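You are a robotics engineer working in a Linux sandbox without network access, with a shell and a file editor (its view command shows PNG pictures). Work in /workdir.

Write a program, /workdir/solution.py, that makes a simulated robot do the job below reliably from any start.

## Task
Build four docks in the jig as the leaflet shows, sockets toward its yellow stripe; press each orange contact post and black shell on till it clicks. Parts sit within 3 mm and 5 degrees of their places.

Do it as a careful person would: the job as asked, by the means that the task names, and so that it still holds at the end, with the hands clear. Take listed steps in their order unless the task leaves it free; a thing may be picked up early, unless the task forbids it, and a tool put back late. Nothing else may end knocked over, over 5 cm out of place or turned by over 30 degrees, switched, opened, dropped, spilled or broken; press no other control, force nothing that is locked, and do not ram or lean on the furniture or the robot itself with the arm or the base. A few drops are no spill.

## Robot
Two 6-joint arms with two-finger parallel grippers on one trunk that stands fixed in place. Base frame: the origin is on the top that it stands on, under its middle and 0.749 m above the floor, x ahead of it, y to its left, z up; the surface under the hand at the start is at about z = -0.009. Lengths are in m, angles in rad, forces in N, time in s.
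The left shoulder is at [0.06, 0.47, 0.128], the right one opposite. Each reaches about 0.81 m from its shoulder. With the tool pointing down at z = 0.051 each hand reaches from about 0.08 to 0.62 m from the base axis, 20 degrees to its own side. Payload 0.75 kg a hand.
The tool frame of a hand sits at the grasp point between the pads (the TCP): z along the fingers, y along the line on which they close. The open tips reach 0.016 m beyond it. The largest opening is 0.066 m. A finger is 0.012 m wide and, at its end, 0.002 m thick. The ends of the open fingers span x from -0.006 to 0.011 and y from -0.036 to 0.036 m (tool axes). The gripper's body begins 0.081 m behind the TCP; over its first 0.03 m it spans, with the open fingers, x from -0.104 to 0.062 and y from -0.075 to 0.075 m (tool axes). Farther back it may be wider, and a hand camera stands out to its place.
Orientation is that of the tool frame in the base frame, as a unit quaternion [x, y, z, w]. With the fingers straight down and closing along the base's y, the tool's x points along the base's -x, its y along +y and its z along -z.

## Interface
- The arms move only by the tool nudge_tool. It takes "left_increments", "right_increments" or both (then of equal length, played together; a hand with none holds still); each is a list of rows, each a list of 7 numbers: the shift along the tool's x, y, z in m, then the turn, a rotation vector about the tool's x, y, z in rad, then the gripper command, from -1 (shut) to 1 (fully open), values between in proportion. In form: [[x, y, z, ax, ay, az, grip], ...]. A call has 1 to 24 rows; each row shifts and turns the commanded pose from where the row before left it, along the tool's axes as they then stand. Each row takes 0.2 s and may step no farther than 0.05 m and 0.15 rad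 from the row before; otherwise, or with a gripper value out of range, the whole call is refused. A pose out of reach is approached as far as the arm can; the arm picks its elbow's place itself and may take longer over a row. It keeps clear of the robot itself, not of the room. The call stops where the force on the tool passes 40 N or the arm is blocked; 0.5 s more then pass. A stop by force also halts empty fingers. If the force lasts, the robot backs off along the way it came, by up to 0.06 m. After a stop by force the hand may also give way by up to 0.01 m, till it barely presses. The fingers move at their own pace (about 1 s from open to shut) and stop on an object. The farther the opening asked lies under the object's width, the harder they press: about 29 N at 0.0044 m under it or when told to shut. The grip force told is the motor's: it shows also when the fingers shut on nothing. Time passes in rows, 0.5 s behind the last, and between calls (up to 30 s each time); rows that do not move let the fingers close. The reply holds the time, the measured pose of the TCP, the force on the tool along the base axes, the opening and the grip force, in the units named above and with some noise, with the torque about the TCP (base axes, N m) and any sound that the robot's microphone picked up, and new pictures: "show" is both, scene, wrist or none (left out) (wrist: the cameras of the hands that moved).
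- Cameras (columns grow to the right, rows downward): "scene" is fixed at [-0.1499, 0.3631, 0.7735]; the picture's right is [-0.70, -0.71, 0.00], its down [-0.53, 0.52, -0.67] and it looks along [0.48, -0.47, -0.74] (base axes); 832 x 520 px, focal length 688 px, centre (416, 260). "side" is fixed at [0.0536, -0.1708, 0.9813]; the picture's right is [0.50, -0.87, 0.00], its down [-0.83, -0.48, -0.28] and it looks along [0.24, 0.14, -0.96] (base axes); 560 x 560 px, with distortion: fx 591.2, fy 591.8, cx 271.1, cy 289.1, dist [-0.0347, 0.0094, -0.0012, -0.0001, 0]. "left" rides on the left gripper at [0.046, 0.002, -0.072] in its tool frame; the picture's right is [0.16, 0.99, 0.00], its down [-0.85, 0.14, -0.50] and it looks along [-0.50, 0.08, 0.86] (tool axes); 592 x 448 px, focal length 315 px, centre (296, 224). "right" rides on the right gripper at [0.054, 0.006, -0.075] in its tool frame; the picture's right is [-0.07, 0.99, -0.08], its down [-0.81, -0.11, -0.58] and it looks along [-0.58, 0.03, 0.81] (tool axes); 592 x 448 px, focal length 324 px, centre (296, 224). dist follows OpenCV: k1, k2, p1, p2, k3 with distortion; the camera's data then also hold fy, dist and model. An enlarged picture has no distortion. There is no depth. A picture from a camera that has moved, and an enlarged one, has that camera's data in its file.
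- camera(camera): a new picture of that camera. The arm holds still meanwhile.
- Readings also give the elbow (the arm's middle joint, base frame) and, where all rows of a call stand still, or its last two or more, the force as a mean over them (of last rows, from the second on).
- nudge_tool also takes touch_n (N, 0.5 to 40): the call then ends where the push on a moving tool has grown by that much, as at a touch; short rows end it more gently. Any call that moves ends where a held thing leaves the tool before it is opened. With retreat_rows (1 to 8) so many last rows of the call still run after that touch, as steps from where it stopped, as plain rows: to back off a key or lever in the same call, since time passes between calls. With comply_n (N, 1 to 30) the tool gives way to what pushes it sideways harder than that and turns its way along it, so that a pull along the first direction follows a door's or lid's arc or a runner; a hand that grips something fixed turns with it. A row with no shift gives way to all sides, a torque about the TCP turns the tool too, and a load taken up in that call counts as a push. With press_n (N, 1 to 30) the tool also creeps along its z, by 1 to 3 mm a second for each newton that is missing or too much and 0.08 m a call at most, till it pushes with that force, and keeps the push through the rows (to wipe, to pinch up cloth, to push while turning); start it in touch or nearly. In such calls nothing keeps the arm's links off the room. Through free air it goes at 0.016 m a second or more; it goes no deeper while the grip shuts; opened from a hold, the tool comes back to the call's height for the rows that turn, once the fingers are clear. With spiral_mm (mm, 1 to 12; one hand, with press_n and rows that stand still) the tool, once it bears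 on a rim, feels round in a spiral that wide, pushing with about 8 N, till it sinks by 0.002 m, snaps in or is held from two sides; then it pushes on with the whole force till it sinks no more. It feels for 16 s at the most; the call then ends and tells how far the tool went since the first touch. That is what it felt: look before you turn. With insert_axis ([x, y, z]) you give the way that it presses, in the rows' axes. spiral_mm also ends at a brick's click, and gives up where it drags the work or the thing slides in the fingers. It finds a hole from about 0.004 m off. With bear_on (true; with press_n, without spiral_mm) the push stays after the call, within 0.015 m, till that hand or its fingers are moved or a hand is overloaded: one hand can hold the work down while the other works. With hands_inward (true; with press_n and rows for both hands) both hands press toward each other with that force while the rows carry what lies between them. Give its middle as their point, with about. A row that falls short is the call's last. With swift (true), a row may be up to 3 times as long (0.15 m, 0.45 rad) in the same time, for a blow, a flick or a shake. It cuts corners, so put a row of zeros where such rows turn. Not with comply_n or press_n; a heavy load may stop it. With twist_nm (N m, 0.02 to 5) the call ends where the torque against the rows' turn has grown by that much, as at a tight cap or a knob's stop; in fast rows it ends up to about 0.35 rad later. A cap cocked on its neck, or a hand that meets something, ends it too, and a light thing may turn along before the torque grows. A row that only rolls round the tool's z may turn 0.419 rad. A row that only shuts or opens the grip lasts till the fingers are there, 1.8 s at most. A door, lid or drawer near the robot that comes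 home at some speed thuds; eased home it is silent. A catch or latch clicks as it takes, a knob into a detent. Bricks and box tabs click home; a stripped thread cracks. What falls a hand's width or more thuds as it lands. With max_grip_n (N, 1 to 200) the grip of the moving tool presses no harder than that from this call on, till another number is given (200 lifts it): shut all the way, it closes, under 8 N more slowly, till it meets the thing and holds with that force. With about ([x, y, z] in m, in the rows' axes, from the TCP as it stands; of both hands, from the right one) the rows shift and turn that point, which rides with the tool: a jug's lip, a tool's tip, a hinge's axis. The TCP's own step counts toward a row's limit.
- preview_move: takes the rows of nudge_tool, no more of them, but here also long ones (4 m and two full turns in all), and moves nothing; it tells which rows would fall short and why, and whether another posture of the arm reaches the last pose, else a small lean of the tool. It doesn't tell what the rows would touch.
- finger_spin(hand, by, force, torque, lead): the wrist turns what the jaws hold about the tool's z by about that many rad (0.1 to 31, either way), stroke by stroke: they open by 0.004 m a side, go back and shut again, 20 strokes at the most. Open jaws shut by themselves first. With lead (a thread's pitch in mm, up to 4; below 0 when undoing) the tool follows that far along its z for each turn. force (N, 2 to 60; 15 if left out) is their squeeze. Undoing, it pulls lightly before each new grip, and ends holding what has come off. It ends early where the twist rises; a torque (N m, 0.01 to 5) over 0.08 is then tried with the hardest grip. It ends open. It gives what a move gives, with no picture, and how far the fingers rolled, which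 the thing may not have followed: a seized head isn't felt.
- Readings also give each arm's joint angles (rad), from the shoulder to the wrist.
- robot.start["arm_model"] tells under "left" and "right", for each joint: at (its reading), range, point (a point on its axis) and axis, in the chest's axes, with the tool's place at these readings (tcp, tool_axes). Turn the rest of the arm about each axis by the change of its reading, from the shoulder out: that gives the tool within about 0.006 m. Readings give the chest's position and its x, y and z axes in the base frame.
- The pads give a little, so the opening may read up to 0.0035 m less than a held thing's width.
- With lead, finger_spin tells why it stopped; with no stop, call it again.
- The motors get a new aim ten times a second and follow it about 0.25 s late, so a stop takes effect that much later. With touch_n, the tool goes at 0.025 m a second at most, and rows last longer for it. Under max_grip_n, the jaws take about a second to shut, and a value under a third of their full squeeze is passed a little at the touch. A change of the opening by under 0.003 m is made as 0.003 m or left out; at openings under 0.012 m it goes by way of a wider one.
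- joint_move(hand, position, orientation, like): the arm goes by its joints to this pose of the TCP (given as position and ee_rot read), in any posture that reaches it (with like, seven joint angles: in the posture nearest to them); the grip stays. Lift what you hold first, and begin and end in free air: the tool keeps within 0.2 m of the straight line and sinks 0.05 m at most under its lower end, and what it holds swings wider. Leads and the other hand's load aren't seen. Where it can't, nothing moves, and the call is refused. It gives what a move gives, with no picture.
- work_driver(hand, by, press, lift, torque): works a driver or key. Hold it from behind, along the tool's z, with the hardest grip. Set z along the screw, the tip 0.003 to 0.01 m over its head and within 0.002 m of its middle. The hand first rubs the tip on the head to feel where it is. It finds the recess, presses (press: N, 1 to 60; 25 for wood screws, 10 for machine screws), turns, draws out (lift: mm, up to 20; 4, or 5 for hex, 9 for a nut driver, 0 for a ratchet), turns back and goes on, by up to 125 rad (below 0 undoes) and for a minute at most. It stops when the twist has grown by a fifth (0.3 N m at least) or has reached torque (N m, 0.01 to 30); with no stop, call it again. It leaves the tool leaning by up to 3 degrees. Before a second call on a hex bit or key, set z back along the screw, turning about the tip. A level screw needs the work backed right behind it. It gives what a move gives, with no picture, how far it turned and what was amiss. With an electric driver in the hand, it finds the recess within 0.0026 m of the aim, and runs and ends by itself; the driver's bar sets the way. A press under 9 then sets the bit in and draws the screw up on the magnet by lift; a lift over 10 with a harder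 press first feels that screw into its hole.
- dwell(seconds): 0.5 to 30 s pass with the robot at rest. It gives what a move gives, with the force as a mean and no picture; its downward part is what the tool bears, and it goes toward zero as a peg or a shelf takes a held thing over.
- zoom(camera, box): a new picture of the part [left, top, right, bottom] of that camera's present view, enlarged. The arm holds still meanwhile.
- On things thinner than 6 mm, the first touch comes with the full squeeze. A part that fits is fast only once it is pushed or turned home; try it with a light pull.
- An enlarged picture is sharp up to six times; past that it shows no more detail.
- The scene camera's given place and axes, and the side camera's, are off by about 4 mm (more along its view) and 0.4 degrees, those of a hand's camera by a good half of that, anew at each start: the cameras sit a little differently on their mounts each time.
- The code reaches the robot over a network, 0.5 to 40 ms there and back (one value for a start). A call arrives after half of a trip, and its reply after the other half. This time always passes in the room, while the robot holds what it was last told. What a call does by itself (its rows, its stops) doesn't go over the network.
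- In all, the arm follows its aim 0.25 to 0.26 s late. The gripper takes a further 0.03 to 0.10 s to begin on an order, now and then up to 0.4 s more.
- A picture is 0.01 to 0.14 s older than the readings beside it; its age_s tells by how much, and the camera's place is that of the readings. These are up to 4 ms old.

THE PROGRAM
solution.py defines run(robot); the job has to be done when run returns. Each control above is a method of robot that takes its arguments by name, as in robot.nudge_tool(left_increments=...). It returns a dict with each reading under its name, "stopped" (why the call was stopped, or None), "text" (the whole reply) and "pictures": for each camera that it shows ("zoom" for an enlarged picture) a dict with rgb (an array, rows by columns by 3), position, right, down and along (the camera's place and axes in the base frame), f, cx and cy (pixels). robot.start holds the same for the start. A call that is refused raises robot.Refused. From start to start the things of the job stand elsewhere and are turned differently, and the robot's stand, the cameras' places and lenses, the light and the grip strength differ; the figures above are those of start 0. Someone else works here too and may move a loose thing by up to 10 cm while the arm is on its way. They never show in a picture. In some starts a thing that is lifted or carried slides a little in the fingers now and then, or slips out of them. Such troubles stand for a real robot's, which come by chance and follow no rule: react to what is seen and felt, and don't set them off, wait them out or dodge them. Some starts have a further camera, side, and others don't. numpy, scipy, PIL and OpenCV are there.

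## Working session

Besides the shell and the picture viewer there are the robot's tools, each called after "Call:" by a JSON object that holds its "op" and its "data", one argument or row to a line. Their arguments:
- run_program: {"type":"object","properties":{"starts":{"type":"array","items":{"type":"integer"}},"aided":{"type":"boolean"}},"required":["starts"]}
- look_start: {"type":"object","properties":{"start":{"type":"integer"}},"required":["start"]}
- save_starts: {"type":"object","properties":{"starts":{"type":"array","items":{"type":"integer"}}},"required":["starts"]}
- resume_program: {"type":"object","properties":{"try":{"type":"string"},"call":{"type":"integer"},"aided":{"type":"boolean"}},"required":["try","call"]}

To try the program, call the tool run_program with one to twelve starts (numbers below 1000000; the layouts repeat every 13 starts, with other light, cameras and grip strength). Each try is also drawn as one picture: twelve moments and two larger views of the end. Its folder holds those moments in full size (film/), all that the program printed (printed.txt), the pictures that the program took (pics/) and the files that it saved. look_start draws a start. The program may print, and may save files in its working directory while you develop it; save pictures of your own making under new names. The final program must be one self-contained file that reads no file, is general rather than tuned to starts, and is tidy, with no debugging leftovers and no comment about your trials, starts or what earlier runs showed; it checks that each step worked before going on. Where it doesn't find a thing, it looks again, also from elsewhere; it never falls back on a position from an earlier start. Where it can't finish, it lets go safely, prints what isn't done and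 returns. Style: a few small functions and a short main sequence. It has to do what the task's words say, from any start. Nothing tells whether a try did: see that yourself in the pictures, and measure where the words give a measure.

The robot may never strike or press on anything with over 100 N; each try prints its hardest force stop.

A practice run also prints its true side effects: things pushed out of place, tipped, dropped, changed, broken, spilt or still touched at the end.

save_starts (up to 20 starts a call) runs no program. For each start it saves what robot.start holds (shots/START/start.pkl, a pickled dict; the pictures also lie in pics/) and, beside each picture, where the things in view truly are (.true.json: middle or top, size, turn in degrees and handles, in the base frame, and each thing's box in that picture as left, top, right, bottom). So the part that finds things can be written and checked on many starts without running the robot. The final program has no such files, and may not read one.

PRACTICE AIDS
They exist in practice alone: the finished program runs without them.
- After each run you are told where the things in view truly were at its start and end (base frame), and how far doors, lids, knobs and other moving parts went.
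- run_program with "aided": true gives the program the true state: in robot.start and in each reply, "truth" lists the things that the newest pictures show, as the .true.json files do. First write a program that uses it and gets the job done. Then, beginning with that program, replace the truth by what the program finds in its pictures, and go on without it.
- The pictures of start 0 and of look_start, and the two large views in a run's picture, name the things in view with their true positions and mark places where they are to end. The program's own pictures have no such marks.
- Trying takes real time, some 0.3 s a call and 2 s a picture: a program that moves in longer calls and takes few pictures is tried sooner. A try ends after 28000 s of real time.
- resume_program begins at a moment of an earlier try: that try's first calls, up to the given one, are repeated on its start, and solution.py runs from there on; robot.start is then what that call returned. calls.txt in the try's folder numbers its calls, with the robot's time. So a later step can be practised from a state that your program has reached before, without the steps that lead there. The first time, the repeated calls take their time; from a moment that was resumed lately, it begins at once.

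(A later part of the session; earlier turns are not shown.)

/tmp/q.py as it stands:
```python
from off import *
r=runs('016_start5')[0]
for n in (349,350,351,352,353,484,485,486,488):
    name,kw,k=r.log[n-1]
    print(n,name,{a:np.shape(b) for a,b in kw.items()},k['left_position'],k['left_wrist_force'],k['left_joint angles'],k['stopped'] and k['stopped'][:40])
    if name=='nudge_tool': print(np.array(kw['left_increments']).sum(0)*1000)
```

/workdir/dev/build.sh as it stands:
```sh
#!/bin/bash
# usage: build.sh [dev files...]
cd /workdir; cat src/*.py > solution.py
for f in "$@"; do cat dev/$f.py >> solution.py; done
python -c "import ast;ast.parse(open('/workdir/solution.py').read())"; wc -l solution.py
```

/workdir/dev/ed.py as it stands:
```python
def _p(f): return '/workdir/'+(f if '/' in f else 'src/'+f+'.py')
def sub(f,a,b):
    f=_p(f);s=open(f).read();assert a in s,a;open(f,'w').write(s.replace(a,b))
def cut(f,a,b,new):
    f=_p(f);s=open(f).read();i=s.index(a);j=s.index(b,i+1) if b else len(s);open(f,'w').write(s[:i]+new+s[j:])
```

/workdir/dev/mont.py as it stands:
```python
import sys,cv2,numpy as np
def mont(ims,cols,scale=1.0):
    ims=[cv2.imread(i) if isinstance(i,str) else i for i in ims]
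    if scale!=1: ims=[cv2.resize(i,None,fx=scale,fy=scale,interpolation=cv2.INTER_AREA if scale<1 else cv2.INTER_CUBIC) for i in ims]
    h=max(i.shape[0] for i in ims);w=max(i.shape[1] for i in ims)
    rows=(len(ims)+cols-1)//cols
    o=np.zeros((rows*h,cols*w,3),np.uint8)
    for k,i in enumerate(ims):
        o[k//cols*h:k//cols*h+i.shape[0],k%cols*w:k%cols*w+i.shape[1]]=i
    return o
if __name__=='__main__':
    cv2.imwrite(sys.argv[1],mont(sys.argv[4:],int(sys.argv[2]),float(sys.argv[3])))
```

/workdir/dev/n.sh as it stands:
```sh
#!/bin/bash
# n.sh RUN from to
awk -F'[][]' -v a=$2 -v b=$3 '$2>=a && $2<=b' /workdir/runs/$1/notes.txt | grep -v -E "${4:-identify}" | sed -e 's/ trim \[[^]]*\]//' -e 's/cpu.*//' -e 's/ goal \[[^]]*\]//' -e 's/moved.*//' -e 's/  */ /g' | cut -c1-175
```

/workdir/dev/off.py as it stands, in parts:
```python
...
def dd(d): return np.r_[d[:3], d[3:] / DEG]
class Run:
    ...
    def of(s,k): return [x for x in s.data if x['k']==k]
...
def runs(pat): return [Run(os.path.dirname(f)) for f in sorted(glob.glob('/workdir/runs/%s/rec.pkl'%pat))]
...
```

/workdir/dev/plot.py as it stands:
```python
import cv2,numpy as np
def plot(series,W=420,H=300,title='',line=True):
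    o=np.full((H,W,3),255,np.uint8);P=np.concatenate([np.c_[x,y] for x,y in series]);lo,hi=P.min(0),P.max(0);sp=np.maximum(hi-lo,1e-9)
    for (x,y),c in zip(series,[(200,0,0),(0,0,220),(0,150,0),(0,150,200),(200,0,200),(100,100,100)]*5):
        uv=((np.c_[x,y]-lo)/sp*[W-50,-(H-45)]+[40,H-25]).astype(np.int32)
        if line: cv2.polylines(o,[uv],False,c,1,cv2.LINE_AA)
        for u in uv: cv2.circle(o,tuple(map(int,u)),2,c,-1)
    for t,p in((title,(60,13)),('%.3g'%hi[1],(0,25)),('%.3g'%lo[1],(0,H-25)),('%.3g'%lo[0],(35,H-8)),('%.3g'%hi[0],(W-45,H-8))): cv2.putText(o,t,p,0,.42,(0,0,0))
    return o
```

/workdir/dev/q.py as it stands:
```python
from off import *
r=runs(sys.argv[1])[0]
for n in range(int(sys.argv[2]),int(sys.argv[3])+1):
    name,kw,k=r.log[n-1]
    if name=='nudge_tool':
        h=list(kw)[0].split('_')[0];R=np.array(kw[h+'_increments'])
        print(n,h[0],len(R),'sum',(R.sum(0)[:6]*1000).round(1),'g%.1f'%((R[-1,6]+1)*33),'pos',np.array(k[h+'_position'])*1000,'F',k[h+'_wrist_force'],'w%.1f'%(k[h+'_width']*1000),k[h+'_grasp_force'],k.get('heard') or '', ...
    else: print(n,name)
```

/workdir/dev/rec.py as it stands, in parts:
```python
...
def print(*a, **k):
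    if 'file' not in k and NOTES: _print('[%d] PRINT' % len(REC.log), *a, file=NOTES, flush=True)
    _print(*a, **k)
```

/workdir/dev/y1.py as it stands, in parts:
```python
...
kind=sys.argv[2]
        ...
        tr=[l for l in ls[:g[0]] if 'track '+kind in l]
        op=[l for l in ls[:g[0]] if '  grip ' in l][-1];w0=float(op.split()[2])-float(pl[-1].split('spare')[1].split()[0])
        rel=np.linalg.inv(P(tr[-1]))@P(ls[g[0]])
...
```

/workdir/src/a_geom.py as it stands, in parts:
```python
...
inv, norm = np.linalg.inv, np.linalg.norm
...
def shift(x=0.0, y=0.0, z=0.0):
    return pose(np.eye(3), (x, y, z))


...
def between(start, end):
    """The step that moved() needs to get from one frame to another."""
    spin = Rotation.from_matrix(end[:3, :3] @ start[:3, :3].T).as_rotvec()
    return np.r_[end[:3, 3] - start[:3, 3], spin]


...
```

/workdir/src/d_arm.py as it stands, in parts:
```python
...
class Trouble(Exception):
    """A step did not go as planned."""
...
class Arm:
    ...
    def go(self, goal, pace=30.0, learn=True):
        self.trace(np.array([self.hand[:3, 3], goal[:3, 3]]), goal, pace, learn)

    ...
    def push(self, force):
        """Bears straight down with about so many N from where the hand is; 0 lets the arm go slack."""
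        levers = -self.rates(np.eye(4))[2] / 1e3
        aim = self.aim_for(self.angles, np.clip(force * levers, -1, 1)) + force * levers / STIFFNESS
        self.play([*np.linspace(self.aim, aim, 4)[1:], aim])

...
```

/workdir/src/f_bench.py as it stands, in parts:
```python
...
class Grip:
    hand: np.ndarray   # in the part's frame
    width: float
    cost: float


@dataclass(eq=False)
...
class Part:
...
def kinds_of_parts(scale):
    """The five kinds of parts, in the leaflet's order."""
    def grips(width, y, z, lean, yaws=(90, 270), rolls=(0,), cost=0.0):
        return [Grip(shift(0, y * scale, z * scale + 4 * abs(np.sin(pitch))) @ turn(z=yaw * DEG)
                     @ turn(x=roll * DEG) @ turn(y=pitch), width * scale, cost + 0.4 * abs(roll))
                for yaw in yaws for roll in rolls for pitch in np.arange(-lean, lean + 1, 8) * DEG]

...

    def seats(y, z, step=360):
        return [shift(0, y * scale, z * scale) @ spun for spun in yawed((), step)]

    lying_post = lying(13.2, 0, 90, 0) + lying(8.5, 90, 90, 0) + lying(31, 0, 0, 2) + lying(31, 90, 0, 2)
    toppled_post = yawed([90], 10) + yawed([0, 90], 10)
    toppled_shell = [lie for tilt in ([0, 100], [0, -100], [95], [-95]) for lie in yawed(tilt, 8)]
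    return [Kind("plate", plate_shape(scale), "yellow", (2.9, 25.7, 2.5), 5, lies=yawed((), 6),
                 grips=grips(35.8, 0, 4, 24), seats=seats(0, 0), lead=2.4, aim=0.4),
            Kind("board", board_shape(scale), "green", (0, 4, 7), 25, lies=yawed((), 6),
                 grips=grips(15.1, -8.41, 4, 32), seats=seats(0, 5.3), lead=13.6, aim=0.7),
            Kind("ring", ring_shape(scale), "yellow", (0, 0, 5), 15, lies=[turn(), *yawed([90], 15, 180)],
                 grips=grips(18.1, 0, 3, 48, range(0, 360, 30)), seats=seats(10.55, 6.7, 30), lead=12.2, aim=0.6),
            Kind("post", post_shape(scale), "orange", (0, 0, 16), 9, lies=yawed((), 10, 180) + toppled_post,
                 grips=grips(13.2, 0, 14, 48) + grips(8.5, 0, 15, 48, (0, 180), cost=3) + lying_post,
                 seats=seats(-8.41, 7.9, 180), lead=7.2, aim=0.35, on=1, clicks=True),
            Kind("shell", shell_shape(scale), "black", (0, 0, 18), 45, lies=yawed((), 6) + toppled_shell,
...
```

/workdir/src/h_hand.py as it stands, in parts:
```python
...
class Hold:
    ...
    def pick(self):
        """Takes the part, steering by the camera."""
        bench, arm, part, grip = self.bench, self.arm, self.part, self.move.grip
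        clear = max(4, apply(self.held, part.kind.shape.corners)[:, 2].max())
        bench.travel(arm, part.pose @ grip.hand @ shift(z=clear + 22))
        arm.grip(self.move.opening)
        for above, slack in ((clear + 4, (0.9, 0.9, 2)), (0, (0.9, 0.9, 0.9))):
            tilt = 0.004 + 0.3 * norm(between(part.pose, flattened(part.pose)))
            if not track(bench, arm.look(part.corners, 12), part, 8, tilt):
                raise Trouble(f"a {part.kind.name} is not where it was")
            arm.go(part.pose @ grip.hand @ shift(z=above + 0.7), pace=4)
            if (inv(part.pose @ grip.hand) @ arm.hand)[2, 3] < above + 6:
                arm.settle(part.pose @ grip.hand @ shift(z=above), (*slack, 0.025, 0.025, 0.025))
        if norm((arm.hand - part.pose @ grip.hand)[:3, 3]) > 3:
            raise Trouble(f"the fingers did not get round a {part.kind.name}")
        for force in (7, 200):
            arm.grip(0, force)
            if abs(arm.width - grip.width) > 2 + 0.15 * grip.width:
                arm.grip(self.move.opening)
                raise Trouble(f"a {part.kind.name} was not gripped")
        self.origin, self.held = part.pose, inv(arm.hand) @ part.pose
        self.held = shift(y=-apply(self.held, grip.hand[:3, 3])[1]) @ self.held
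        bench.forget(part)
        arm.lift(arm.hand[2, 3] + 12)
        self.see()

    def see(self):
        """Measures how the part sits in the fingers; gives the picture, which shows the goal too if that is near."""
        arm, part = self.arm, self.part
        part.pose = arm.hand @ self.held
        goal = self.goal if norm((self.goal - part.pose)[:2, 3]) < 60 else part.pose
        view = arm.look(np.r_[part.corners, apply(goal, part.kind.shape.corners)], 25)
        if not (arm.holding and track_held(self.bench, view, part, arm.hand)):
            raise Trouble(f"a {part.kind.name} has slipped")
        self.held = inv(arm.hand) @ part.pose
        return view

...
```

```bash
cd /workdir/dev; cat > y2.py <<'E'
from off import *
for r in runs(sys.argv[1]):
    o=[]
    for d in r.of('track'):
        if d['kind']!='jig' and d['args'][1]:
            m=between(d['guess'],d['res'][0])
            if abs(m[2])>1.8 and d['res'][1]>.8: o.append('%d %s %.1f'%(d['n'],d['kind'],m[2]))
    print(r.name,'; '.join(o), '| LEFT',[i+1 for i,l in enumerate(r.log) if 'left the tool' in str(l[2].get('stopped'))], 'FORCE',[i+1 for i,l in enumerate(r.log) if 'limit' in str(l[2].get('stopped'))])
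E
python y2.py '02[568]*'
```

```text
025/27 316 shell -1.9; 552 shell -2.7; 562 shell 2.4; 820 shell -3.6; 831 shell 2.6; 1085 shell 1.9 | LEFT [] FORCE [450]
025/29 318 shell -3.5; 829 post -7.5; 983 plate 1.9; 1267 shell -2.4 | LEFT [] FORCE []
025/31 306 shell 2.9; 545 shell 2.7; 801 shell -3.8; 811 shell 2.4; 860 plate 2.3; 957 ring 3.0 | LEFT [] FORCE []
025/32 388 shell 2.3; 821 post -2.1 | LEFT [] FORCE []
025/34 338 shell 2.4; 530 shell 2.4; 760 shell 2.4; 1026 shell -2.2 | LEFT [] FORCE []
025/35 325 shell -3.1; 330 shell 2.7; 514 shell -2.8; 524 shell 2.7; 783 shell -3.0; 795 shell 2.6; 1053 shell -2.7; 1063 shell 2.7 | LEFT [] FORCE []
025/36 322 shell -4.1; 333 shell 2.8; 493 ring -2.8; 627 shell -3.0; 629 shell 2.8; 700 plate -2.3; 907 shell 3.2; 1102 post -1.9 | LEFT [] FORCE []
025/38 267 shell -2.7; 278 shell 2.7; 836 board 2.5 | LEFT [] FORCE []
026/26 338 shell 1.9; 535 shell 2.7; 958 post 2.3; 1088 shell -3.3; 1098 shell 3.6 | LEFT [148, 954] FORCE []
026/28 159 plate -3.1; 910 shell -4.4; 1207 shell -2.1; 1209 shell 3.3 | LEFT [382] FORCE [1240]
026/30 340 shell 2.7; 539 shell 2.7; 755 shell 2.4; 923 post 2.4; 985 shell -2.2; 996 shell 2.5 | LEFT [] FORCE []
026/33 335 shell -2.6; 347 shell 2.6; 1289 shell 2.6 | LEFT [] FORCE [1213]
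026/37 310 shell -2.8; 358 shell 2.5; 530 shell -2.9; 788 shell -2.8; 797 shell 2.8; 1080 shell 2.5 | LEFT [] FORCE [581]
026/42 158 plate -3.1; 272 shell -2.0; 284 shell 2.6; 538 shell -2.5; 546 shell 2.6; 665 ring 2.2; 804 shell -2.2; 814 shell 2.6; 1027 post -3.3; 1120 shell -2.9 | LEFT [] FORCE []
026/45 638 shell 3.6; 864 shell 3.9; 1161 shell -3.0; 1174 shell 2.8 | LEFT [] FORCE []
026/48 255 shell -2.9; 266 shell 2.9; 458 shell -2.7; 469 shell 2.9; 516 plate -2.9; 738 shell 2.8; 782 plate 1.9; 1062 shell 2.9 | LEFT [] FORCE [778]
028/100 301 shell -2.3; 539 shell 3.0; 836 shell -2.6; 848 shell 2.8 | LEFT [576] FORCE [600]
028/101 382 plate -2.3; 922 shell -2.1; 932 shell 2.5; 1240 shell -2.2; 1253 shell 2.1 | LEFT [978] FORCE []
028/102 311 shell -6.9; 316 shell 2.6; 507 shell -2.6; 517 shell 3.0; 718 shell -2.6; 722 shell -5.5; 728 shell 2.8; 1008 shell -2.1 | LEFT [] FORCE []
028/103 271 shell -2.7; 283 shell 2.8; 498 shell 2.2; 771 shell -3.3; 773 shell 2.9 | LEFT [] FORCE [808]
028/104 348 shell -2.6; 361 shell 2.9; 584 shell 3.1; 1033 plate -2.4; 1179 post -7.9; 1299 shell -2.5; 1309 shell 3.9 | LEFT [] FORCE [143]
028/105 338 shell -2.8; 348 shell 2.9; 592 shell -2.4; 602 shell 2.5; 938 shell -2.7; 948 shell 2.5; 1212 shell -2.8; 1222 shell 2.6 | LEFT [] FORCE [422]
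028/106 362 shell -2.9; 364 shell 2.8; 400 plate 2.0; 656 shell 2.9; 913 shell -2.9; 917 shell -3.0; 922 shell 3.1; 994 plate -3.2 | LEFT [958] FORCE [138, 396]
028/107 304 shell 2.6; 509 post -1.8; 575 shell -2.8; 583 shell 2.7; 616 plate 3.8; 726 post -2.5; 827 shell 2.6; 886 plate -3.9; 1125 shell -3.2 | LEFT [] FORCE []
028/108 266 shell -3.0; 278 shell 3.5; 480 shell -3.3; 491 shell 3.4; 891 shell -3.3; 902 shell 3.3 | LEFT [] FORCE []
028/109 384 shell -3.2; 396 shell 2.7; 713 shell -3.2; 1028 shell -6.0; 1034 shell 2.2; 1243 post -3.0; 1359 shell 2.2 | LEFT [474, 756, 1156] FORCE []
```

```bash
cd /workdir/dev; python q.py 028_start109 1148 1152; python q.py 028_start109 745 749;  python q.py 028_start101 970 973; cat > y3.py <<'E'
from off import *
O=[]
for r in runs(sys.argv[1]):
    S={d['n']:d for d in r.of('settle')}
    for i,(name,kw,k) in enumerate(r.log):
        if kw.get('max_grip_n')==7 and i in S:
            h=list(kw)[0].split('_')[0];z=lambda j:r.log[j][2][h+'_position'][2]*1e3
            O.append((-S[i]['miss'][2],z(i)-z(i-1),S[i]['steps'],(z(i-1)-z(i-2)) if S[i]['steps'] else -20))
O=np.array(O);print(len(O))
for name,m in (('no step',O[:,2]==0),('last up',(O[:,2]>0)&(O[:,3]>.2)),('last down',(O[:,2]>0)&(O[:,3]<-.2)),('level',(O[:,2]>0)&(abs(O[:,3])<=.2))):
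    print(name,m.sum(),'high',np.percentile(O[m,0],[2,25,50,75,98]),'creep',np.percentile(O[m,1],[2,25,50,75,98]),'sum',np.percentile(O[m,0]+O[m,1],[2,25,50,75,98]))
E
python y3.py '02[568]*'
```

```text
1148 l 7 sum [  3.3   2.7  20.6  -3.8  27.3 -19.9] g33.1 pos [357.3 138.7  23.1] F [0.3, -0.2, 3.0] w32.6 0.1  
1149 l 2 sum [ -0.8  -1.5  -8.9   3.6 -18.8   3.7] g33.1 pos [356.1 140.5  20.8] F [3.0, -2.8, -0.1] w32.6 0.1  
1150 l 2 sum [ -3.7  -1.4 -11.5   8.7 -31.4   1.1] g33.1 pos [356.4 140.   22.8] F [3.1, -3.1, -2.5] w32.6 0.1  
1151 l 4 sum [ 0.  0.  0.  0.  0. -0.] g0.0 pos [357.9 139.4  24.4] F [3.1, -4.1, -0.3] w17.2 7.5  
1152 l 4 sum [ 0.  0.  0.  0.  0. -0.] g0.0 pos [357.4 138.9  24.4] F [4.6, -4.7, -0.2] w16.7 32.6  
745 l 10 sum [-0.6  0.3 18.6  4.   0.5 -1.1] g51.8 pos [332.3 302.9  20.8] F [0.5, -0.2, 2.4] w51.9 0.0  
746 l 2 sum [ -1.1  -5.3 -13.5  41.  -18.    1.7] g51.8 pos [332.4 302.3  21.6] F [2.1, -1.2, -2.3] w51.9 0.0  
747 l 2 sum [ 0.3 -0.4 -0.5  1.7 -0.3  0.8] g51.8 pos [332.6 302.   23. ] F [2.5, -0.2, -2.6] w51.9 0.0  
748 l 4 sum [ 0. -0.  0. -0.  0. -0.] g0.0 pos [333.5 301.4  24.2] F [3.2, -2.0, 0.3] w37.2 8.9  
749 l 4 sum [ 0. -0.  0. -0.  0. -0.] g0.0 pos [333.5 301.4  24.2] F [2.6, -1.7, 0.9] w36.7 30.8  
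970 l 10 sum [-1.  -0.1 17.7 -2.  -2.   0.5] g49.3 pos [356.5 307.7  21. ] F [0.5, -1.7, 2.7] w49.7 0.0  
971 l 2 sum [  3.1   5.6 -13.5 -37.1  14.3  -6.8] g49.3 pos [356.4 306.8  22.6] F [1.3, -1.4, -2.7] w49.7 0.0  
972 l 4 sum [ 0.  0.  0. -0.  0. -0.] g0.0 pos [357.5 306.   24.4] F [3.1, -1.8, -0.2] w35.0 7.1  
973 l 4 sum [ 0.  0.  0. -0.  0. -0.] g0.0 pos [357.8 306.3  24.5] F [2.3, -2.0, -0.3] w34.3 25.1  
661
no step 269 high [-0.76 -0.2   0.28  0.57  0.85] creep [-2.66 -1.6  -1.1  -0.5   0.1 ] sum [-2.52 -1.51 -0.95 -0.39  0.68]
last up 110 high [-0.93 -0.28  0.1   0.51  0.93] creep [-0.38  0.1   0.5   1.5   3.38] sum [-0.78  0.22  0.78  1.46  3.19]
last down 176 high [-0.89 -0.37 -0.03  0.34  0.9 ] creep [-2.15 -0.9  -0.4   0.    0.3 ] sum [-2.28 -1.04 -0.45  0.05  0.78]
level 106 high [-0.95 -0.47  0.11  0.53  2.3 ] creep [-1.48  0.    0.    0.1   0.9 ] sum [-0.93 -0.33  0.11  0.52  1.79]
```

```bash
cd /workdir/dev; cat > y4.py <<'E'
from off import *
for r in runs(sys.argv[1]):
    for d in r.of('track'):
        if d['kind']=='plate' and d['args'][1]:
            m=between(d['guess'],d['res'][0])
            if m[2]<-1.8 and d['res'][1]>.8:
                h=r.views[d['n']]['h'];i=d['n']-1;W=[]
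                while r.log[i][1].get('max_grip_n')!=7:
                    if h+'_width' in r.log[i][2]: W.append(round(r.log[i][2][h+'_width']*1e3,1))
                    else: W.append('z')
                    i-=1
                print(r.name,d['n'],dd(m),W[::-1])
E
python y4.py '02[1-8]*'
```

```text
Traceback (most recent call last):
  File "/workdir/dev/y4.py", line 8, in <module>
    while r.log[i][1].get('max_grip_n')!=7:
          ~~~~~^^^
IndexError: list index out of range
```

```bash
cd /workdir/dev; python y4.py '02[568]*'
```

```text
025/36 700 [-0.11 -0.13 -2.29 -0.69  0.74  0.41] [39.1, 39.1, 'z', 39.1, 39.1, 39.1, 39.1, 39.1, 39.1, 39.1, 'z', 39.1, 'z', 39.1, 39.1, 39.1, 39.1, 39.1, 39.1, 39.1, 39.1, 34.3, 34.3, 34.3, 34.3, 34.3, 34.3, 'z']
026/28 159 [ 0.08  0.02 -3.09 -0.06 -0.36  0.02] [39.2, 39.2, 'z', 39.2, 34.4, 34.4, 'z']
026/42 158 [-0.   -0.01 -3.11  0.05 -0.18  0.01] [40.3, 40.3, 'z', 40.3, 40.3, 40.3, 'z', 35.2, 'z']
026/48 516 [-0.19 -0.19 -2.87 -0.13  0.    0.07] [39.9, 35.0, 'z']
028/101 382 [ 0.    0.02 -2.3   0.29 -0.09  0.09] [34.3, 34.3, 'z', 34.3, 34.3, 34.3, 34.3, 34.3, 34.3, 34.3, 'z']
028/104 1033 [-0.15 -0.16 -2.43  0.08  0.39 -0.24] [40.0, 34.9, 'z']
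028/106 994 [-0.05 -0.04 -3.23  0.2   0.57  0.02] [39.4, 39.4, 'z', 39.4, 39.4, 39.4, 39.4, 34.6, 34.6, 34.6, 'z']
028/107 886 [ 0.12  0.03 -3.85  0.28 -0.57  0.29] [40.3, 40.3, 'z', 40.3, 40.3, 35.3, 35.3, 35.3, 35.3, 35.3, 'z']
```

```bash
cd /workdir; cp -r src src_028; cd dev; cat > e.py <<'E'
from ed import *
sub('f_bench','''    hand: np.ndarray   # in the part's frame
    width: float
    cost: float
''','''    hand: np.ndarray      # in the part's frame
    width: float
    cost: float
    ledge: bool = False   # whether the part has a ledge just under the fingertips
''')
sub('f_bench','rolls=(0,), cost=0.0):','rolls=(0,), cost=0.0, ledge=False):')
sub('f_bench','cost + 0.4 * abs(roll))','cost + 0.4 * abs(roll), ledge)')
sub('f_bench','grips(35.8, 0, 4, 24)','grips(35.8, 0, 5.9, 24, ledge=True)')
cut('h_hand','''        for force in (7, 200):
''','''        self.origin, self.held = part.pose, inv(arm.hand)''','''        self.clasp()
''')
sub('h_hand','''    def see(self):
''','''    def clasp(self):
        """Brings the hand to rest, on the part's ledge if it has one, and shuts the fingers, gently at first."""
        arm, grip = self.arm, self.move.grip
        arm.push(0)
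        if grip.ledge:
            arm.grip(grip.width + 1.5)
            arm.go(arm.hand @ shift(z=-4), pace=2, learn=False)
            arm.push(0)
        for force in (7, 200):
            arm.grip(0, force)
            if abs(arm.width - grip.width) > 2 + 0.15 * grip.width:
                arm.grip(self.move.opening)
                raise Trouble(f"a {self.part.kind.name} was not gripped")

    def see(self):
''')
E
python e.py; sed -i "s/op=\[l for l in ls\[:g\[0\]\] if '  grip ' in l\]\[-1\]/op=[l for l in ls[:g[0]] if '  grip ' in l][0]/" y1.py; (python syn.py "[100,102,104]" &  python syn.py "[110,106,117]"; wait); ./build.sh rec; ./n.sh 028_start104 1130 1182 identify | cut -c1-200
```

```text
seed 110 OK (224.1 10.5 11.0 | 0.0 0.0 -90.9) moves 21 worst ['7 ring', '9 shell', '15 post'] cpu 42
seed 100 OK (234.6 -40.3 12.7 | 0.0 0.0 -103.8) moves 23 worst ['7 plate', '11 post', '15 post'] cpu 44
seed 102 OK (233.2 23.9 18.2 | 0.0 0.0 -96.7) moves 23 worst ['8 shell', '12 post', '13 post'] cpu 48
seed 106 OK (165.1 -60.3 11.0 | 0.0 0.0 -92.0) moves 22 worst ['6 ring', '9 shell', '15 post'] cpu 50
seed 104 OK (246.5 -49.1 12.7 | 0.0 0.0 -101.5) moves 21 worst ['6 board', '7 shell', '7 plate'] cpu 36
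seed 117 OK (179.7 -2.5 17.0 | 0.0 0.0 -94.9) moves 21 worst ['9 shell', '9 shell', '12 post'] cpu 42
1770 solution.py
[1130] PLAN post 1 20.71 right (95.8 99.0 -7.3 | 90.0 0.0 -100.4) grip (-0.0 -1.0 16.1 | -90.0 90.0 0.0) to (63.4 -85.1 -15.6 | 90.0 -0.0 -10.4) spare 14 
[1133] grip 27.3 got 27.7 (77.3 100.7 20.4 | -0.1 0.1 -10.1)
[1134] track post (94.7 100.3 -7.9 | 89.7 0.1 -100.8) 0.91 
[1139] track post (95.3 100.4 -8.4 | 89.6 0.1 -100.7) 0.98 
[1144] PRINT Setback: the fingers did not get round a post.
[1145] grip 28.1 got 28.1 (77.9 103.8 -6.1 | 0.6 -0.1 -10.6)
[1152] jig (0.0 -0.1 -0.3 | 0.8 0.2 0.1) 0.89
[1152] track board (-34.2 0.6 3.9 | -0.3 0.4 0.1) 0.94 
[1152] refit plate (-34.8 0.5 -0.2 | -0.0 0.1 0.1) 0.79
[1152] refit board (-34.3 0.3 5.2 | -0.0 0.1 0.1) 0.93
[1152] refit ring (-34.4 11.2 6.8 | 0.0 -0.0 0.4) 0.90
[1158] CHECKPOINT post nest 1 [4, 4, 4, 4, 4]
[1158] PLAN post 1 21.28 right (95.2 98.7 -7.4 | 90.0 0.0 -100.4) grip (-0.0 -1.0 16.1 | 90.0 0.0 180.0) to (63.4 -85.1 -15.6 | 90.0 0.0 -10.4) spare 9 
[1161] PLAN post 1 21.21 right (95.6 99.1 -7.2 | 90.0 0.0 -100.5) grip (-0.0 -1.0 16.1 | -90.0 -90.0 0.0) to (63.4 -85.1 -15.6 | 90.0 -0.0 -10.5) spare 14 
[1164] grip 27.3 got 27.7 (79.8 101.5 18.0 | 0.2 0.1 169.4)
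[1165] track post (96.9 100.2 -7.3 | 90.0 0.1 -100.4) 0.94 
[1170] track post (96.6 100.4 -7.6 | 89.8 0.2 -100.3) 0.97 
[1176] grip 0.0 got 13.0 (78.4 100.3 -5.8 | 0.2 0.1 170.0)
[1177] grip 0.0 got 12.2 (77.8 101.1 -6.0 | 0.0 0.0 170.0)
[1179] held post (94.4 98.0 -7.5 | 77.6 -0.0 -99.6) 0.85 
```

Call:
{"op": "run_program", "data": {
  "starts": [110,111,112,113,114,115,116,117,118,119]
}}

```text
start 110: the program ran to its end; ended at 3365 s after 1401 calls; force stops 0; side effects: none; picture: runs/029_start110/film.png
truly, at the start (base frame, m): base plate middle [0.188, 0.191, 0.013], turned -148.0 degrees; circuit board middle [0.316, 0.045, 0.015], turned -97.0 degrees; ring weight middle [0.268, 0.092, 0.007], turned -16.0 degrees; base plate middle [0.209, 0.252, 0.013], turned -109.0 degrees; circuit board middle [0.308, -0.021, 0.015], turned -97.0 degrees; ring weight middle [0.239, 0.039, 0.007], turned -140.0 degrees; base plate middle [0.268, 0.154, 0.013], turned -6.0 degrees; circuit board middle [0.301, -0.087, 0.015], turned -97.0 degrees; ring weight middle [0.246, -0.19, 0.007], turned -175.0 degrees; base plate middle [0.335, 0.225, 0.013], turned 40.0 degrees; circuit board middle [0.293, -0.153, 0.015], turned -97.0 degrees; ring weight middle [0.231, -0.013, 0.007], turned 176.0 degrees; contact post middle [0.258, -0.067, 0.008], turned 141.0 degrees; dock shell middle [0.133, -0.259, 0.023], turned -93.0 degrees; contact post middle [0.197, -0.204, 0.008], turned 132.0 degrees; dock shell middle [0.178, -0.336, 0.023], turned -15.0 degrees
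truly, at the end (base frame, m): base plate middle [0.167, 0.065, 0.026], turned -97.0 degrees; ring weight middle [0.177, 0.064, 0.027], turned 17.0 degrees; base plate middle [0.151, -0.071, 0.026], turned -97.0 degrees; circuit board middle [0.152, -0.071, 0.026], turned -97.0 degrees; ring weight middle [0.169, -0.005, 0.027], turned -165.0 degrees; base plate middle [0.145, -0.139, 0.026], turned -96.0 degrees; circuit board middle [0.145, -0.139, 0.026], turned -97.0 degrees; ring weight middle [0.155, -0.14, 0.027], turned 153.0 degrees; base plate middle [0.159, -0.003, 0.026], turned -97.0 degrees; circuit board middle [0.159, -0.003, 0.026], turned -96.0 degrees; ring weight middle [0.162, -0.073, 0.027], turned -155.0 degrees; contact post middle [0.158, 0.066, 0.041], turned 84.0 degrees; dock shell middle [0.167, 0.065, 0.039], turned -97.0 degrees; contact post middle [0.143, -0.07, 0.041], turned 83.0 degrees; dock shell middle [0.151, -0.071, 0.039], turned -97.0 degrees; contact post middle [0.15, -0.002, 0.041], turned 83.0 degrees
Setback: a ring has slipped.
Dock 1 is done.
Dock 2 is done.
Dock 3 is done.
Dock 4 is done.
calls 1401 real 5796 in robot 5097 cpu 587 MB [300, 270]

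start 111: the program ran to its end; ended at 3095 s after 1318 calls; force stops 0; side effects: none; picture: runs/029_start111/film.png
truly, at the start (base frame, m): base plate middle [0.263, 0.23, 0.007], turned 118.0 degrees; circuit board middle [0.393, 0.143, 0.009], turned -86.0 degrees; ring weight middle [0.344, 0.19, 0.001], turned 167.0 degrees; base plate middle [0.239, 0.457, 0.001], turned -144.0 degrees; circuit board middle [0.399, 0.073, 0.009], turned -86.0 degrees; ring weight middle [0.324, 0.143, 0.005], turned -86.0 degrees; base plate middle [0.341, 0.252, 0.007], turned 180.0 degrees; circuit board middle [0.404, 0.003, 0.009], turned -86.0 degrees; ring weight middle [0.327, 0.099, 0.005], turned -86.0 degrees; base plate middle [0.389, 0.323, 0.007], turned -84.0 degrees; circuit board middle [0.409, -0.067, 0.009], turned -86.0 degrees; ring weight middle [0.343, -0.024, 0.005], turned 111.0 degrees; contact post middle [0.307, 0.177, 0.002], turned 62.0 degrees; dock shell middle [0.284, -0.181, 0.018], turned -53.0 degrees; contact post middle [0.354, -0.065, 0.002], turned -150.0 degrees; dock shell middle [0.288, -0.265, 0.018], turned 178.0 degrees
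truly, at the end (base frame, m): base plate middle [0.241, 0.062, 0.021], turned -86.0 degrees; circuit board middle [0.247, -0.01, 0.021], turned -85.0 degrees; ring weight middle [0.246, 0.135, 0.022], turned 162.0 degrees; base plate middle [0.252, -0.083, 0.021], turned -86.0 degrees; circuit board middle [0.236, 0.134, 0.021], turned -86.0 degrees; ring weight middle [0.252, 0.063, 0.022], turned -85.0 degrees; base plate middle [0.236, 0.134, 0.021], turned -86.0 degrees; circuit board middle [0.253, -0.082, 0.021], turned -85.0 degrees; ring weight middle [0.263, -0.082, 0.022], turned -60.0 degrees; base plate middle [0.246, -0.01, 0.021], turned -86.0 degrees; circuit board middle [0.242, 0.062, 0.021], turned -86.0 degrees; ring weight middle [0.256, -0.009, 0.022], turned 27.0 degrees; contact post middle [0.237, -0.011, 0.036], turned 95.0 degrees; dock shell middle [0.236, 0.134, 0.035], turned -86.0 degrees; contact post middle [0.243, -0.083, 0.036], turned 95.0 degrees; dock shell middle [0.246, -0.01, 0.035], turned -86.0 degrees
Setback: the left arm stopped: stopped in row 18 (left hand): the held thing left the tool; the commanded pose is now the measured one.
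Dock 1 is done.
Dock 2 is done.
Dock 3 is done.
Dock 4 is done.
calls 1318 real 5242 in robot 4733 cpu 431 MB [264, 264]

start 112: the program ran to its end; ended at 2453 s after 1090 calls; force stops 0; side effects: none; picture: runs/029_start112/film.png
truly, at the start (base frame, m): base plate middle [0.295, 0.168, 0.015], turned 142.0 degrees; circuit board middle [0.426, 0.04, 0.017], turned -97.0 degrees; ring weight middle [0.364, 0.098, 0.013], turned -97.0 degrees; base plate middle [0.333, 0.24, 0.015], turned 175.0 degrees; circuit board middle [0.418, -0.03, 0.017], turned -97.0 degrees; ring weight middle [0.369, 0.04, 0.009], turned 151.0 degrees; base plate middle [0.383, 0.15, 0.015], turned -70.0 degrees; circuit board middle [0.41, -0.099, 0.017], turned -97.0 degrees; ring weight middle [0.344, 0.024, 0.009], turned -62.0 degrees; base plate middle [0.432, 0.23, 0.015], turned -48.0 degrees; circuit board middle [0.402, -0.168, 0.017], turned -97.0 degrees; ring weight middle [0.349, -0.035, 0.013], turned -97.0 degrees; contact post middle [0.359, -0.074, 0.01], turned -141.0 degrees; dock shell middle [0.245, -0.263, 0.026], turned 151.0 degrees; contact post middle [0.327, -0.132, 0.021], turned 71.0 degrees; dock shell middle [0.223, -0.354, 0.026], turned 78.0 degrees
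truly, at the end (base frame, m): base plate middle [0.246, -0.153, 0.028], turned -97.0 degrees; circuit board middle [0.264, -0.01, 0.029], turned -96.0 degrees; ring weight middle [0.281, 0.06, 0.029], turned -78.0 degrees; base plate middle [0.254, -0.082, 0.028], turned -97.0 degrees; circuit board middle [0.255, -0.082, 0.029], turned -97.0 degrees; ring weight middle [0.273, -0.011, 0.029], turned -153.0 degrees; base plate middle [0.27, 0.06, 0.028], turned -97.0 degrees; circuit board middle [0.247, -0.154, 0.029], turned -97.0 degrees; ring weight middle [0.264, -0.083, 0.029], turned -26.0 degrees; base plate middle [0.262, -0.011, 0.028], turned -97.0 degrees; circuit board middle [0.271, 0.061, 0.029], turned -96.0 degrees; ring weight middle [0.257, -0.154, 0.029], turned -96.0 degrees; contact post middle [0.254, -0.009, 0.044], turned 84.0 degrees; dock shell middle [0.27, 0.06, 0.043], turned -97.0 degrees; contact post middle [0.261, 0.062, 0.044], turned 85.0 degrees; dock shell middle [0.246, -0.153, 0.043], turned -97.0 degrees
Setback: the fingers did not get round a plate.
Dock 1 is done.
Dock 2 is done.
Dock 3 is done.
Dock 4 is done.
calls 1090 real 4408 in robot 4001 cpu 334 MB [248, 217]

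start 113: the program ran to its end; ended at 2458 s after 1106 calls; force stops 0; side effects: none; picture: runs/029_start113/film.png
truly, at the start (base frame, m): base plate middle [0.219, 0.169, 0.007], turned 31.0 degrees; circuit board middle [0.351, 0.068, 0.009], turned -90.0 degrees; ring weight middle [0.294, 0.103, 0.001], turned 60.0 degrees; base plate middle [0.22, 0.258, 0.007], turned -97.0 degrees; circuit board middle [0.344, 0.004, 0.009], turned -56.0 degrees; ring weight middle [0.283, 0.074, 0.005], turned -90.0 degrees; base plate middle [0.311, 0.161, 0.007], turned 119.0 degrees; circuit board middle [0.35, -0.069, 0.009], turned -90.0 degrees; ring weight middle [0.283, 0.031, 0.005], turned -90.0 degrees; base plate middle [0.319, 0.265, 0.007], turned -83.0 degrees; circuit board middle [0.362, -0.142, 0.009], turned 59.0 degrees; ring weight middle [0.286, -0.028, 0.001], turned 46.0 degrees; contact post middle [0.295, -0.117, 0.002], turned -82.0 degrees; dock shell middle [0.214, -0.247, 0.018], turned 86.0 degrees; contact post middle [0.298, -0.091, 0.002], turned 158.0 degrees; dock shell middle [0.212, -0.324, 0.018], turned -8.0 degrees
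truly, at the end (base frame, m): base plate middle [0.196, 0.001, 0.02], turned -90.0 degrees; circuit board middle [0.198, 0.001, 0.021], turned -90.0 degrees; ring weight middle [0.206, -0.069, 0.021], turned 111.0 degrees; base plate middle [0.197, 0.072, 0.02], turned -90.0 degrees; circuit board middle [0.198, 0.072, 0.021], turned -91.0 degrees; ring weight middle [0.207, 0.072, 0.021], turned -112.0 degrees; base plate middle [0.195, -0.068, 0.02], turned -90.0 degrees; circuit board middle [0.197, -0.069, 0.021], turned -90.0 degrees; ring weight middle [0.207, -0.139, 0.021], turned -40.0 degrees; base plate middle [0.196, -0.139, 0.02], turned -90.0 degrees; circuit board middle [0.197, -0.138, 0.021], turned -90.0 degrees; ring weight middle [0.207, 0.001, 0.021], turned 136.0 degrees; contact post middle [0.188, 0.001, 0.036], turned 90.0 degrees; dock shell middle [0.197, 0.072, 0.034], turned -90.0 degrees; contact post middle [0.187, -0.069, 0.036], turned -91.0 degrees; dock shell middle [0.195, -0.068, 0.034], turned -90.0 degrees
Setback: a ring is not where it was.
Dock 1 is done.
Dock 2 is done.
Dock 3 is done.
Dock 4 is done.
calls 1106 real 4391 in robot 3980 cpu 336 MB [250, 250]

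start 114: the program ran to its end; ended at 3371 s after 1558 calls; force stops 0; side effects: none; picture: runs/029_start114/film.png
truly, at the start (base frame, m): base plate middle [0.226, 0.179, 0.01], turned -29.0 degrees; circuit board middle [0.374, 0.11, 0.012], turned 119.0 degrees; ring weight middle [0.335, 0.148, 0.005], turned 173.0 degrees; base plate middle [0.253, 0.27, 0.01], turned -72.0 degrees; circuit board middle [0.393, 0.042, 0.012], turned -72.0 degrees; ring weight middle [0.305, 0.116, 0.005], turned -95.0 degrees; base plate middle [0.306, 0.207, 0.01], turned 127.0 degrees; circuit board middle [0.403, -0.025, 0.012], turned -81.0 degrees; ring weight middle [0.323, 0.061, 0.008], turned -81.0 degrees; base plate middle [0.36, 0.313, 0.012], turned 120.0 degrees; circuit board middle [0.413, -0.091, 0.012], turned -81.0 degrees; ring weight middle [0.34, 0.034, 0.005], turned 109.0 degrees; contact post middle [0.342, -0.207, 0.005], turned -128.0 degrees; dock shell middle [0.275, -0.209, 0.021], turned -31.0 degrees; contact post middle [0.327, -0.002, 0.005], turned -137.0 degrees; dock shell middle [0.29, -0.299, 0.021], turned 103.0 degrees
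truly, at the end (base frame, m): base plate middle [0.231, 0.087, 0.023], turned -81.0 degrees; circuit board middle [0.231, 0.087, 0.024], turned -81.0 degrees; ring weight middle [0.241, 0.088, 0.024], turned 180.0 degrees; base plate middle [0.264, -0.117, 0.023], turned -81.0 degrees; circuit board middle [0.242, 0.02, 0.024], turned -79.0 degrees; ring weight middle [0.252, 0.022, 0.024], turned -59.0 degrees; base plate middle [0.253, -0.049, 0.023], turned -81.0 degrees; circuit board middle [0.254, -0.049, 0.024], turned -81.0 degrees; ring weight middle [0.263, -0.048, 0.024], turned -86.0 degrees; base plate middle [0.242, 0.02, 0.023], turned -80.0 degrees; circuit board middle [0.264, -0.117, 0.024], turned -81.0 degrees; ring weight middle [0.273, -0.116, 0.024], turned -162.0 degrees; contact post middle [0.255, -0.118, 0.038], turned -82.0 degrees; dock shell middle [0.242, 0.02, 0.037], turned -80.0 degrees; contact post middle [0.233, 0.018, 0.038], turned -79.0 degrees; dock shell middle [0.231, 0.087, 0.037], turned -81.0 degrees
Setback: a plate was not gripped.
Setback: a shell did not click.
Dock 1 is done.
Dock 2 is done.
Dock 3 is done.
Dock 4 is done.
calls 1558 real 6137 in robot 5427 cpu 597 MB [290, 290]

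start 115: the program ran to its end; ended at 2560 s after 1175 calls; force stops 0; side effects: none; picture: runs/029_start115/film.png
truly, at the start (base frame, m): base plate middle [0.276, 0.203, 0.011], turned -118.0 degrees; circuit board middle [0.405, 0.093, 0.013], turned -93.0 degrees; ring weight middle [0.348, 0.132, 0.005], turned 168.0 degrees; base plate middle [0.272, 0.28, 0.011], turned -96.0 degrees; circuit board middle [0.401, 0.025, 0.013], turned -93.0 degrees; ring weight middle [0.338, 0.103, 0.009], turned -93.0 degrees; base plate middle [0.365, 0.2, 0.011], turned 143.0 degrees; circuit board middle [0.397, -0.053, 0.013], turned 114.0 degrees; ring weight middle [0.335, 0.059, 0.009], turned -93.0 degrees; base plate middle [0.412, 0.274, 0.011], turned 170.0 degrees; circuit board middle [0.393, -0.113, 0.013], turned -93.0 degrees; ring weight middle [0.332, 0.015, 0.009], turned -93.0 degrees; contact post middle [0.161, -0.191, 0.0], turned -20.0 degrees; dock shell middle [0.248, -0.226, 0.022], turned 48.0 degrees; contact post middle [0.309, -0.079, 0.018], turned -100.0 degrees; dock shell middle [0.22, -0.3, 0.022], turned 111.0 degrees
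truly, at the end (base frame, m): base plate middle [0.251, 0.105, 0.025], turned -93.0 degrees; circuit board middle [0.247, 0.035, 0.025], turned -95.0 degrees; ring weight middle [0.262, 0.105, 0.026], turned -103.0 degrees; base plate middle [0.238, -0.106, 0.025], turned -94.0 degrees; circuit board middle [0.252, 0.105, 0.025], turned -93.0 degrees; ring weight middle [0.257, 0.034, 0.026], turned -93.0 degrees; base plate middle [0.246, 0.035, 0.025], turned -93.0 degrees; circuit board middle [0.244, -0.035, 0.025], turned -93.0 degrees; ring weight middle [0.253, -0.036, 0.026], turned -93.0 degrees; base plate middle [0.243, -0.036, 0.025], turned -93.0 degrees; circuit board middle [0.238, -0.107, 0.025], turned -93.0 degrees; ring weight middle [0.248, -0.108, 0.026], turned -66.0 degrees; contact post middle [0.235, -0.035, 0.04], turned -93.0 degrees; dock shell middle [0.251, 0.105, 0.039], turned -93.0 degrees; contact post middle [0.243, 0.105, 0.04], turned -93.0 degrees; dock shell middle [0.238, -0.106, 0.039], turned -94.0 degrees
Dock 1 is done.
Dock 2 is done.
Dock 3 is done.
Dock 4 is done.
calls 1175 real 4506 in robot 4070 cpu 351 MB [254, 223]

start 116: the program ran to its end; ended at 2601 s after 1145 calls; force stops 0; side effects: none; picture: runs/029_start116/film.png
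truly, at the start (base frame, m): base plate middle [0.186, 0.202, 0.015], turned 104.0 degrees; circuit board middle [0.366, 0.128, 0.018], turned -77.0 degrees; ring weight middle [0.286, 0.163, 0.013], turned -77.0 degrees; base plate middle [0.185, 0.285, 0.015], turned -119.0 degrees; circuit board middle [0.381, 0.059, 0.018], turned -77.0 degrees; ring weight middle [0.302, 0.134, 0.009], turned 129.0 degrees; base plate middle [0.316, 0.229, 0.015], turned -100.0 degrees; circuit board middle [0.397, -0.011, 0.018], turned -77.0 degrees; ring weight middle [0.315, 0.087, 0.009], turned -109.0 degrees; base plate middle [0.32, 0.332, 0.015], turned 33.0 degrees; circuit board middle [0.412, -0.08, 0.018], turned -77.0 degrees; ring weight middle [0.316, 0.03, 0.013], turned -77.0 degrees; contact post middle [0.312, -0.03, 0.01], turned -165.0 degrees; dock shell middle [0.281, -0.224, 0.027], turned -61.0 degrees; contact post middle [0.389, -0.147, 0.01], turned -29.0 degrees; dock shell middle [0.285, -0.31, 0.027], turned 96.0 degrees
truly, at the end (base frame, m): base plate middle [0.24, -0.048, 0.029], turned -77.0 degrees; circuit board middle [0.225, 0.025, 0.03], turned -78.0 degrees; ring weight middle [0.235, 0.027, 0.03], turned -78.0 degrees; base plate middle [0.257, -0.119, 0.029], turned -77.0 degrees; circuit board middle [0.208, 0.096, 0.03], turned -75.0 degrees; ring weight middle [0.251, -0.044, 0.03], turned 73.0 degrees; base plate middle [0.208, 0.096, 0.029], turned -77.0 degrees; circuit board middle [0.241, -0.047, 0.03], turned -77.0 degrees; ring weight middle [0.218, 0.099, 0.03], turned -169.0 degrees; base plate middle [0.224, 0.025, 0.029], turned -77.0 degrees; circuit board middle [0.258, -0.118, 0.03], turned -77.0 degrees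; ring weight middle [0.268, -0.116, 0.03], turned -54.0 degrees; contact post middle [0.215, 0.023, 0.045], turned -78.0 degrees; dock shell middle [0.257, -0.119, 0.044], turned -77.0 degrees; dock shell middle [0.208, 0.096, 0.044], turned -78.0 degrees; contact post middle [0.199, 0.094, 0.045], turned 105.0 degrees
Setback: a plate is not where it was.
Dock 1 is done.
Dock 2 is done.
Dock 3 is done.
Dock 4 is done.
calls 1145 real 4521 in robot 4068 cpu 366 MB [257, 225]

start 117: the program ran to its end; ended at 2525 s after 1122 calls; force stops 0; side effects: none; picture: runs/029_start117/film.png
truly, at the start (base frame, m): base plate middle [0.25, 0.165, 0.006], turned -108.0 degrees; circuit board middle [0.41, 0.063, 0.008], turned -83.0 degrees; ring weight middle [0.33, 0.122, 0.0], turned -154.0 degrees; base plate middle [0.276, 0.243, 0.006], turned -29.0 degrees; circuit board middle [0.418, -0.005, 0.008], turned -83.0 degrees; ring weight middle [0.342, 0.061, 0.004], turned -83.0 degrees; base plate middle [0.354, 0.167, 0.006], turned -109.0 degrees; circuit board middle [0.426, -0.073, 0.008], turned -83.0 degrees; ring weight middle [0.333, 0.029, 0.0], turned -47.0 degrees; base plate middle [0.369, 0.239, 0.006], turned -66.0 degrees; circuit board middle [0.435, -0.141, 0.008], turned -83.0 degrees; ring weight middle [0.355, -0.009, 0.0], turned -35.0 degrees; contact post middle [0.354, -0.09, 0.013], turned 96.0 degrees; dock shell middle [0.315, -0.267, 0.017], turned -49.0 degrees; contact post middle [0.38, -0.126, 0.001], turned 176.0 degrees; dock shell middle [0.302, -0.343, 0.017], turned 90.0 degrees
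truly, at the end (base frame, m): base plate middle [0.257, 0.047, 0.019], turned -83.0 degrees; circuit board middle [0.266, -0.023, 0.02], turned -83.0 degrees; ring weight middle [0.267, 0.049, 0.02], turned -95.0 degrees; base plate middle [0.283, -0.162, 0.019], turned -83.0 degrees; circuit board middle [0.274, -0.093, 0.02], turned -84.0 degrees; ring weight middle [0.276, -0.022, 0.02], turned -82.0 degrees; base plate middle [0.274, -0.093, 0.019], turned -83.0 degrees; circuit board middle [0.284, -0.162, 0.02], turned -83.0 degrees; ring weight middle [0.284, -0.092, 0.02], turned -24.0 degrees; base plate middle [0.266, -0.023, 0.019], turned -83.0 degrees; circuit board middle [0.258, 0.047, 0.02], turned -83.0 degrees; ring weight middle [0.293, -0.161, 0.02], turned 58.0 degrees; contact post middle [0.248, 0.046, 0.035], turned 97.0 degrees; dock shell middle [0.266, -0.023, 0.034], turned -83.0 degrees; contact post middle [0.265, -0.094, 0.035], turned 96.0 degrees; dock shell middle [0.257, 0.047, 0.034], turned -83.0 degrees
Dock 1 is done.
Dock 2 is done.
Dock 3 is done.
Dock 4 is done.
calls 1122 real 4445 in robot 3961 cpu 392 MB [257, 257]

start 118: the program ran to its end; ended at 2745 s after 1227 calls; force stops 0; side effects: none; picture: runs/029_start118/film.png
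truly, at the start (base frame, m): base plate middle [0.248, 0.194, 0.013], turned -99.0 degrees; circuit board middle [0.399, 0.103, 0.015], turned -87.0 degrees; ring weight middle [0.33, 0.149, 0.011], turned -87.0 degrees; base plate middle [0.253, 0.291, 0.013], turned 132.0 degrees; circuit board middle [0.403, 0.035, 0.015], turned -87.0 degrees; ring weight middle [0.332, 0.105, 0.011], turned -87.0 degrees; base plate middle [0.366, 0.195, 0.013], turned -152.0 degrees; circuit board middle [0.401, -0.031, 0.015], turned -122.0 degrees; ring weight middle [0.348, 0.049, 0.007], turned -50.0 degrees; base plate middle [0.395, 0.271, 0.013], turned 147.0 degrees; circuit board middle [0.41, -0.101, 0.015], turned -87.0 degrees; ring weight middle [0.337, 0.019, 0.011], turned -87.0 degrees; contact post middle [0.324, -0.011, 0.008], turned -97.0 degrees; dock shell middle [0.266, -0.223, 0.024], turned 81.0 degrees; contact post middle [0.354, -0.059, 0.02], turned 86.0 degrees; dock shell middle [0.276, -0.308, 0.024], turned -113.0 degrees
truly, at the end (base frame, m): base plate middle [0.246, 0.097, 0.026], turned -87.0 degrees; circuit board middle [0.25, 0.028, 0.027], turned -87.0 degrees; ring weight middle [0.256, 0.098, 0.027], turned -88.0 degrees; base plate middle [0.25, 0.028, 0.026], turned -87.0 degrees; circuit board middle [0.247, 0.098, 0.027], turned -87.0 degrees; ring weight middle [0.26, 0.029, 0.027], turned -86.0 degrees; base plate middle [0.257, -0.112, 0.026], turned -87.0 degrees; circuit board middle [0.255, -0.042, 0.027], turned -87.0 degrees; ring weight middle [0.264, -0.041, 0.027], turned 11.0 degrees; base plate middle [0.254, -0.042, 0.026], turned -87.0 degrees; circuit board middle [0.257, -0.112, 0.027], turned -87.0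 degrees; ring weight middle [0.267, -0.112, 0.027], turned -62.0 degrees; contact post middle [0.241, 0.028, 0.041], turned -87.0 degrees; dock shell middle [0.254, -0.042, 0.04], turned -87.0 degrees; contact post middle [0.237, 0.097, 0.041], turned 93.0 degrees; dock shell middle [0.25, 0.028, 0.04], turned -87.0 degrees
Setback: the left arm stopped: stopped in row 19 (left hand): the held thing left the tool; the commanded pose is now the measured one.
Dock 1 is done.
Dock 2 is done.
Dock 3 is done.
Dock 4 is done.
calls 1227 real 4858 in robot 4359 cpu 409 MB [289, 261]

start 119: the program ran to its end; ended at 2373 s after 1135 calls; force stops 0; side effects: none; picture: runs/029_start119/film.png
truly, at the start (base frame, m): base plate middle [0.288, 0.128, 0.012], turned -174.0 degrees; circuit board middle [0.423, 0.042, 0.014], turned -84.0 degrees; ring weight middle [0.342, 0.093, 0.009], turned 4.0 degrees; base plate middle [0.266, 0.221, 0.012], turned 64.0 degrees; circuit board middle [0.43, -0.025, 0.014], turned -84.0 degrees; ring weight middle [0.351, 0.058, 0.006], turned 129.0 degrees; base plate middle [0.369, 0.146, 0.012], turned -59.0 degrees; circuit board middle [0.438, -0.092, 0.014], turned -84.0 degrees; ring weight middle [0.361, -0.002, 0.01], turned -84.0 degrees; base plate middle [0.395, 0.221, 0.012], turned -16.0 degrees; circuit board middle [0.445, -0.159, 0.014], turned -84.0 degrees; ring weight middle [0.366, -0.045, 0.01], turned -84.0 degrees; contact post middle [0.353, -0.083, 0.007], turned -174.0 degrees; dock shell middle [0.334, -0.285, 0.023], turned -101.0 degrees; contact post middle [0.364, -0.137, 0.018], turned 91.0 degrees; dock shell middle [0.3, -0.358, 0.023], turned -57.0 degrees
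truly, at the end (base frame, m): base plate middle [0.295, -0.178, 0.025], turned -84.0 degrees; circuit board middle [0.281, -0.04, 0.026], turned -83.0 degrees; ring weight middle [0.29, -0.039, 0.026], turned 56.0 degrees; base plate middle [0.28, -0.04, 0.025], turned -83.0 degrees; circuit board middle [0.287, -0.109, 0.026], turned -83.0 degrees; ring weight middle [0.281, 0.029, 0.026], turned -170.0 degrees; base plate middle [0.271, 0.028, 0.025], turned -84.0 degrees; circuit board middle [0.295, -0.179, 0.026], turned -84.0 degrees; ring weight middle [0.297, -0.108, 0.026], turned -79.0 degrees; base plate middle [0.287, -0.11, 0.025], turned -83.0 degrees; ring weight middle [0.304, -0.178, 0.026], turned -85.0 degrees; contact post middle [0.271, -0.041, 0.04], turned 97.0 degrees; dock shell middle [0.295, -0.178, 0.039], turned -84.0 degrees; contact post middle [0.263, 0.027, 0.04], turned 98.0 degrees; contact post middle [0.286, -0.18, 0.04], turned 97.0 degrees; dock shell middle [0.271, 0.028, 0.039], turned -84.0 degrees
Dock 1 is done.
Dock 2 is done.
Dock 3 is done.
Dock 4 is done.
calls 1135 real 4175 in robot 3796 cpu 305 MB [246, 214]
```

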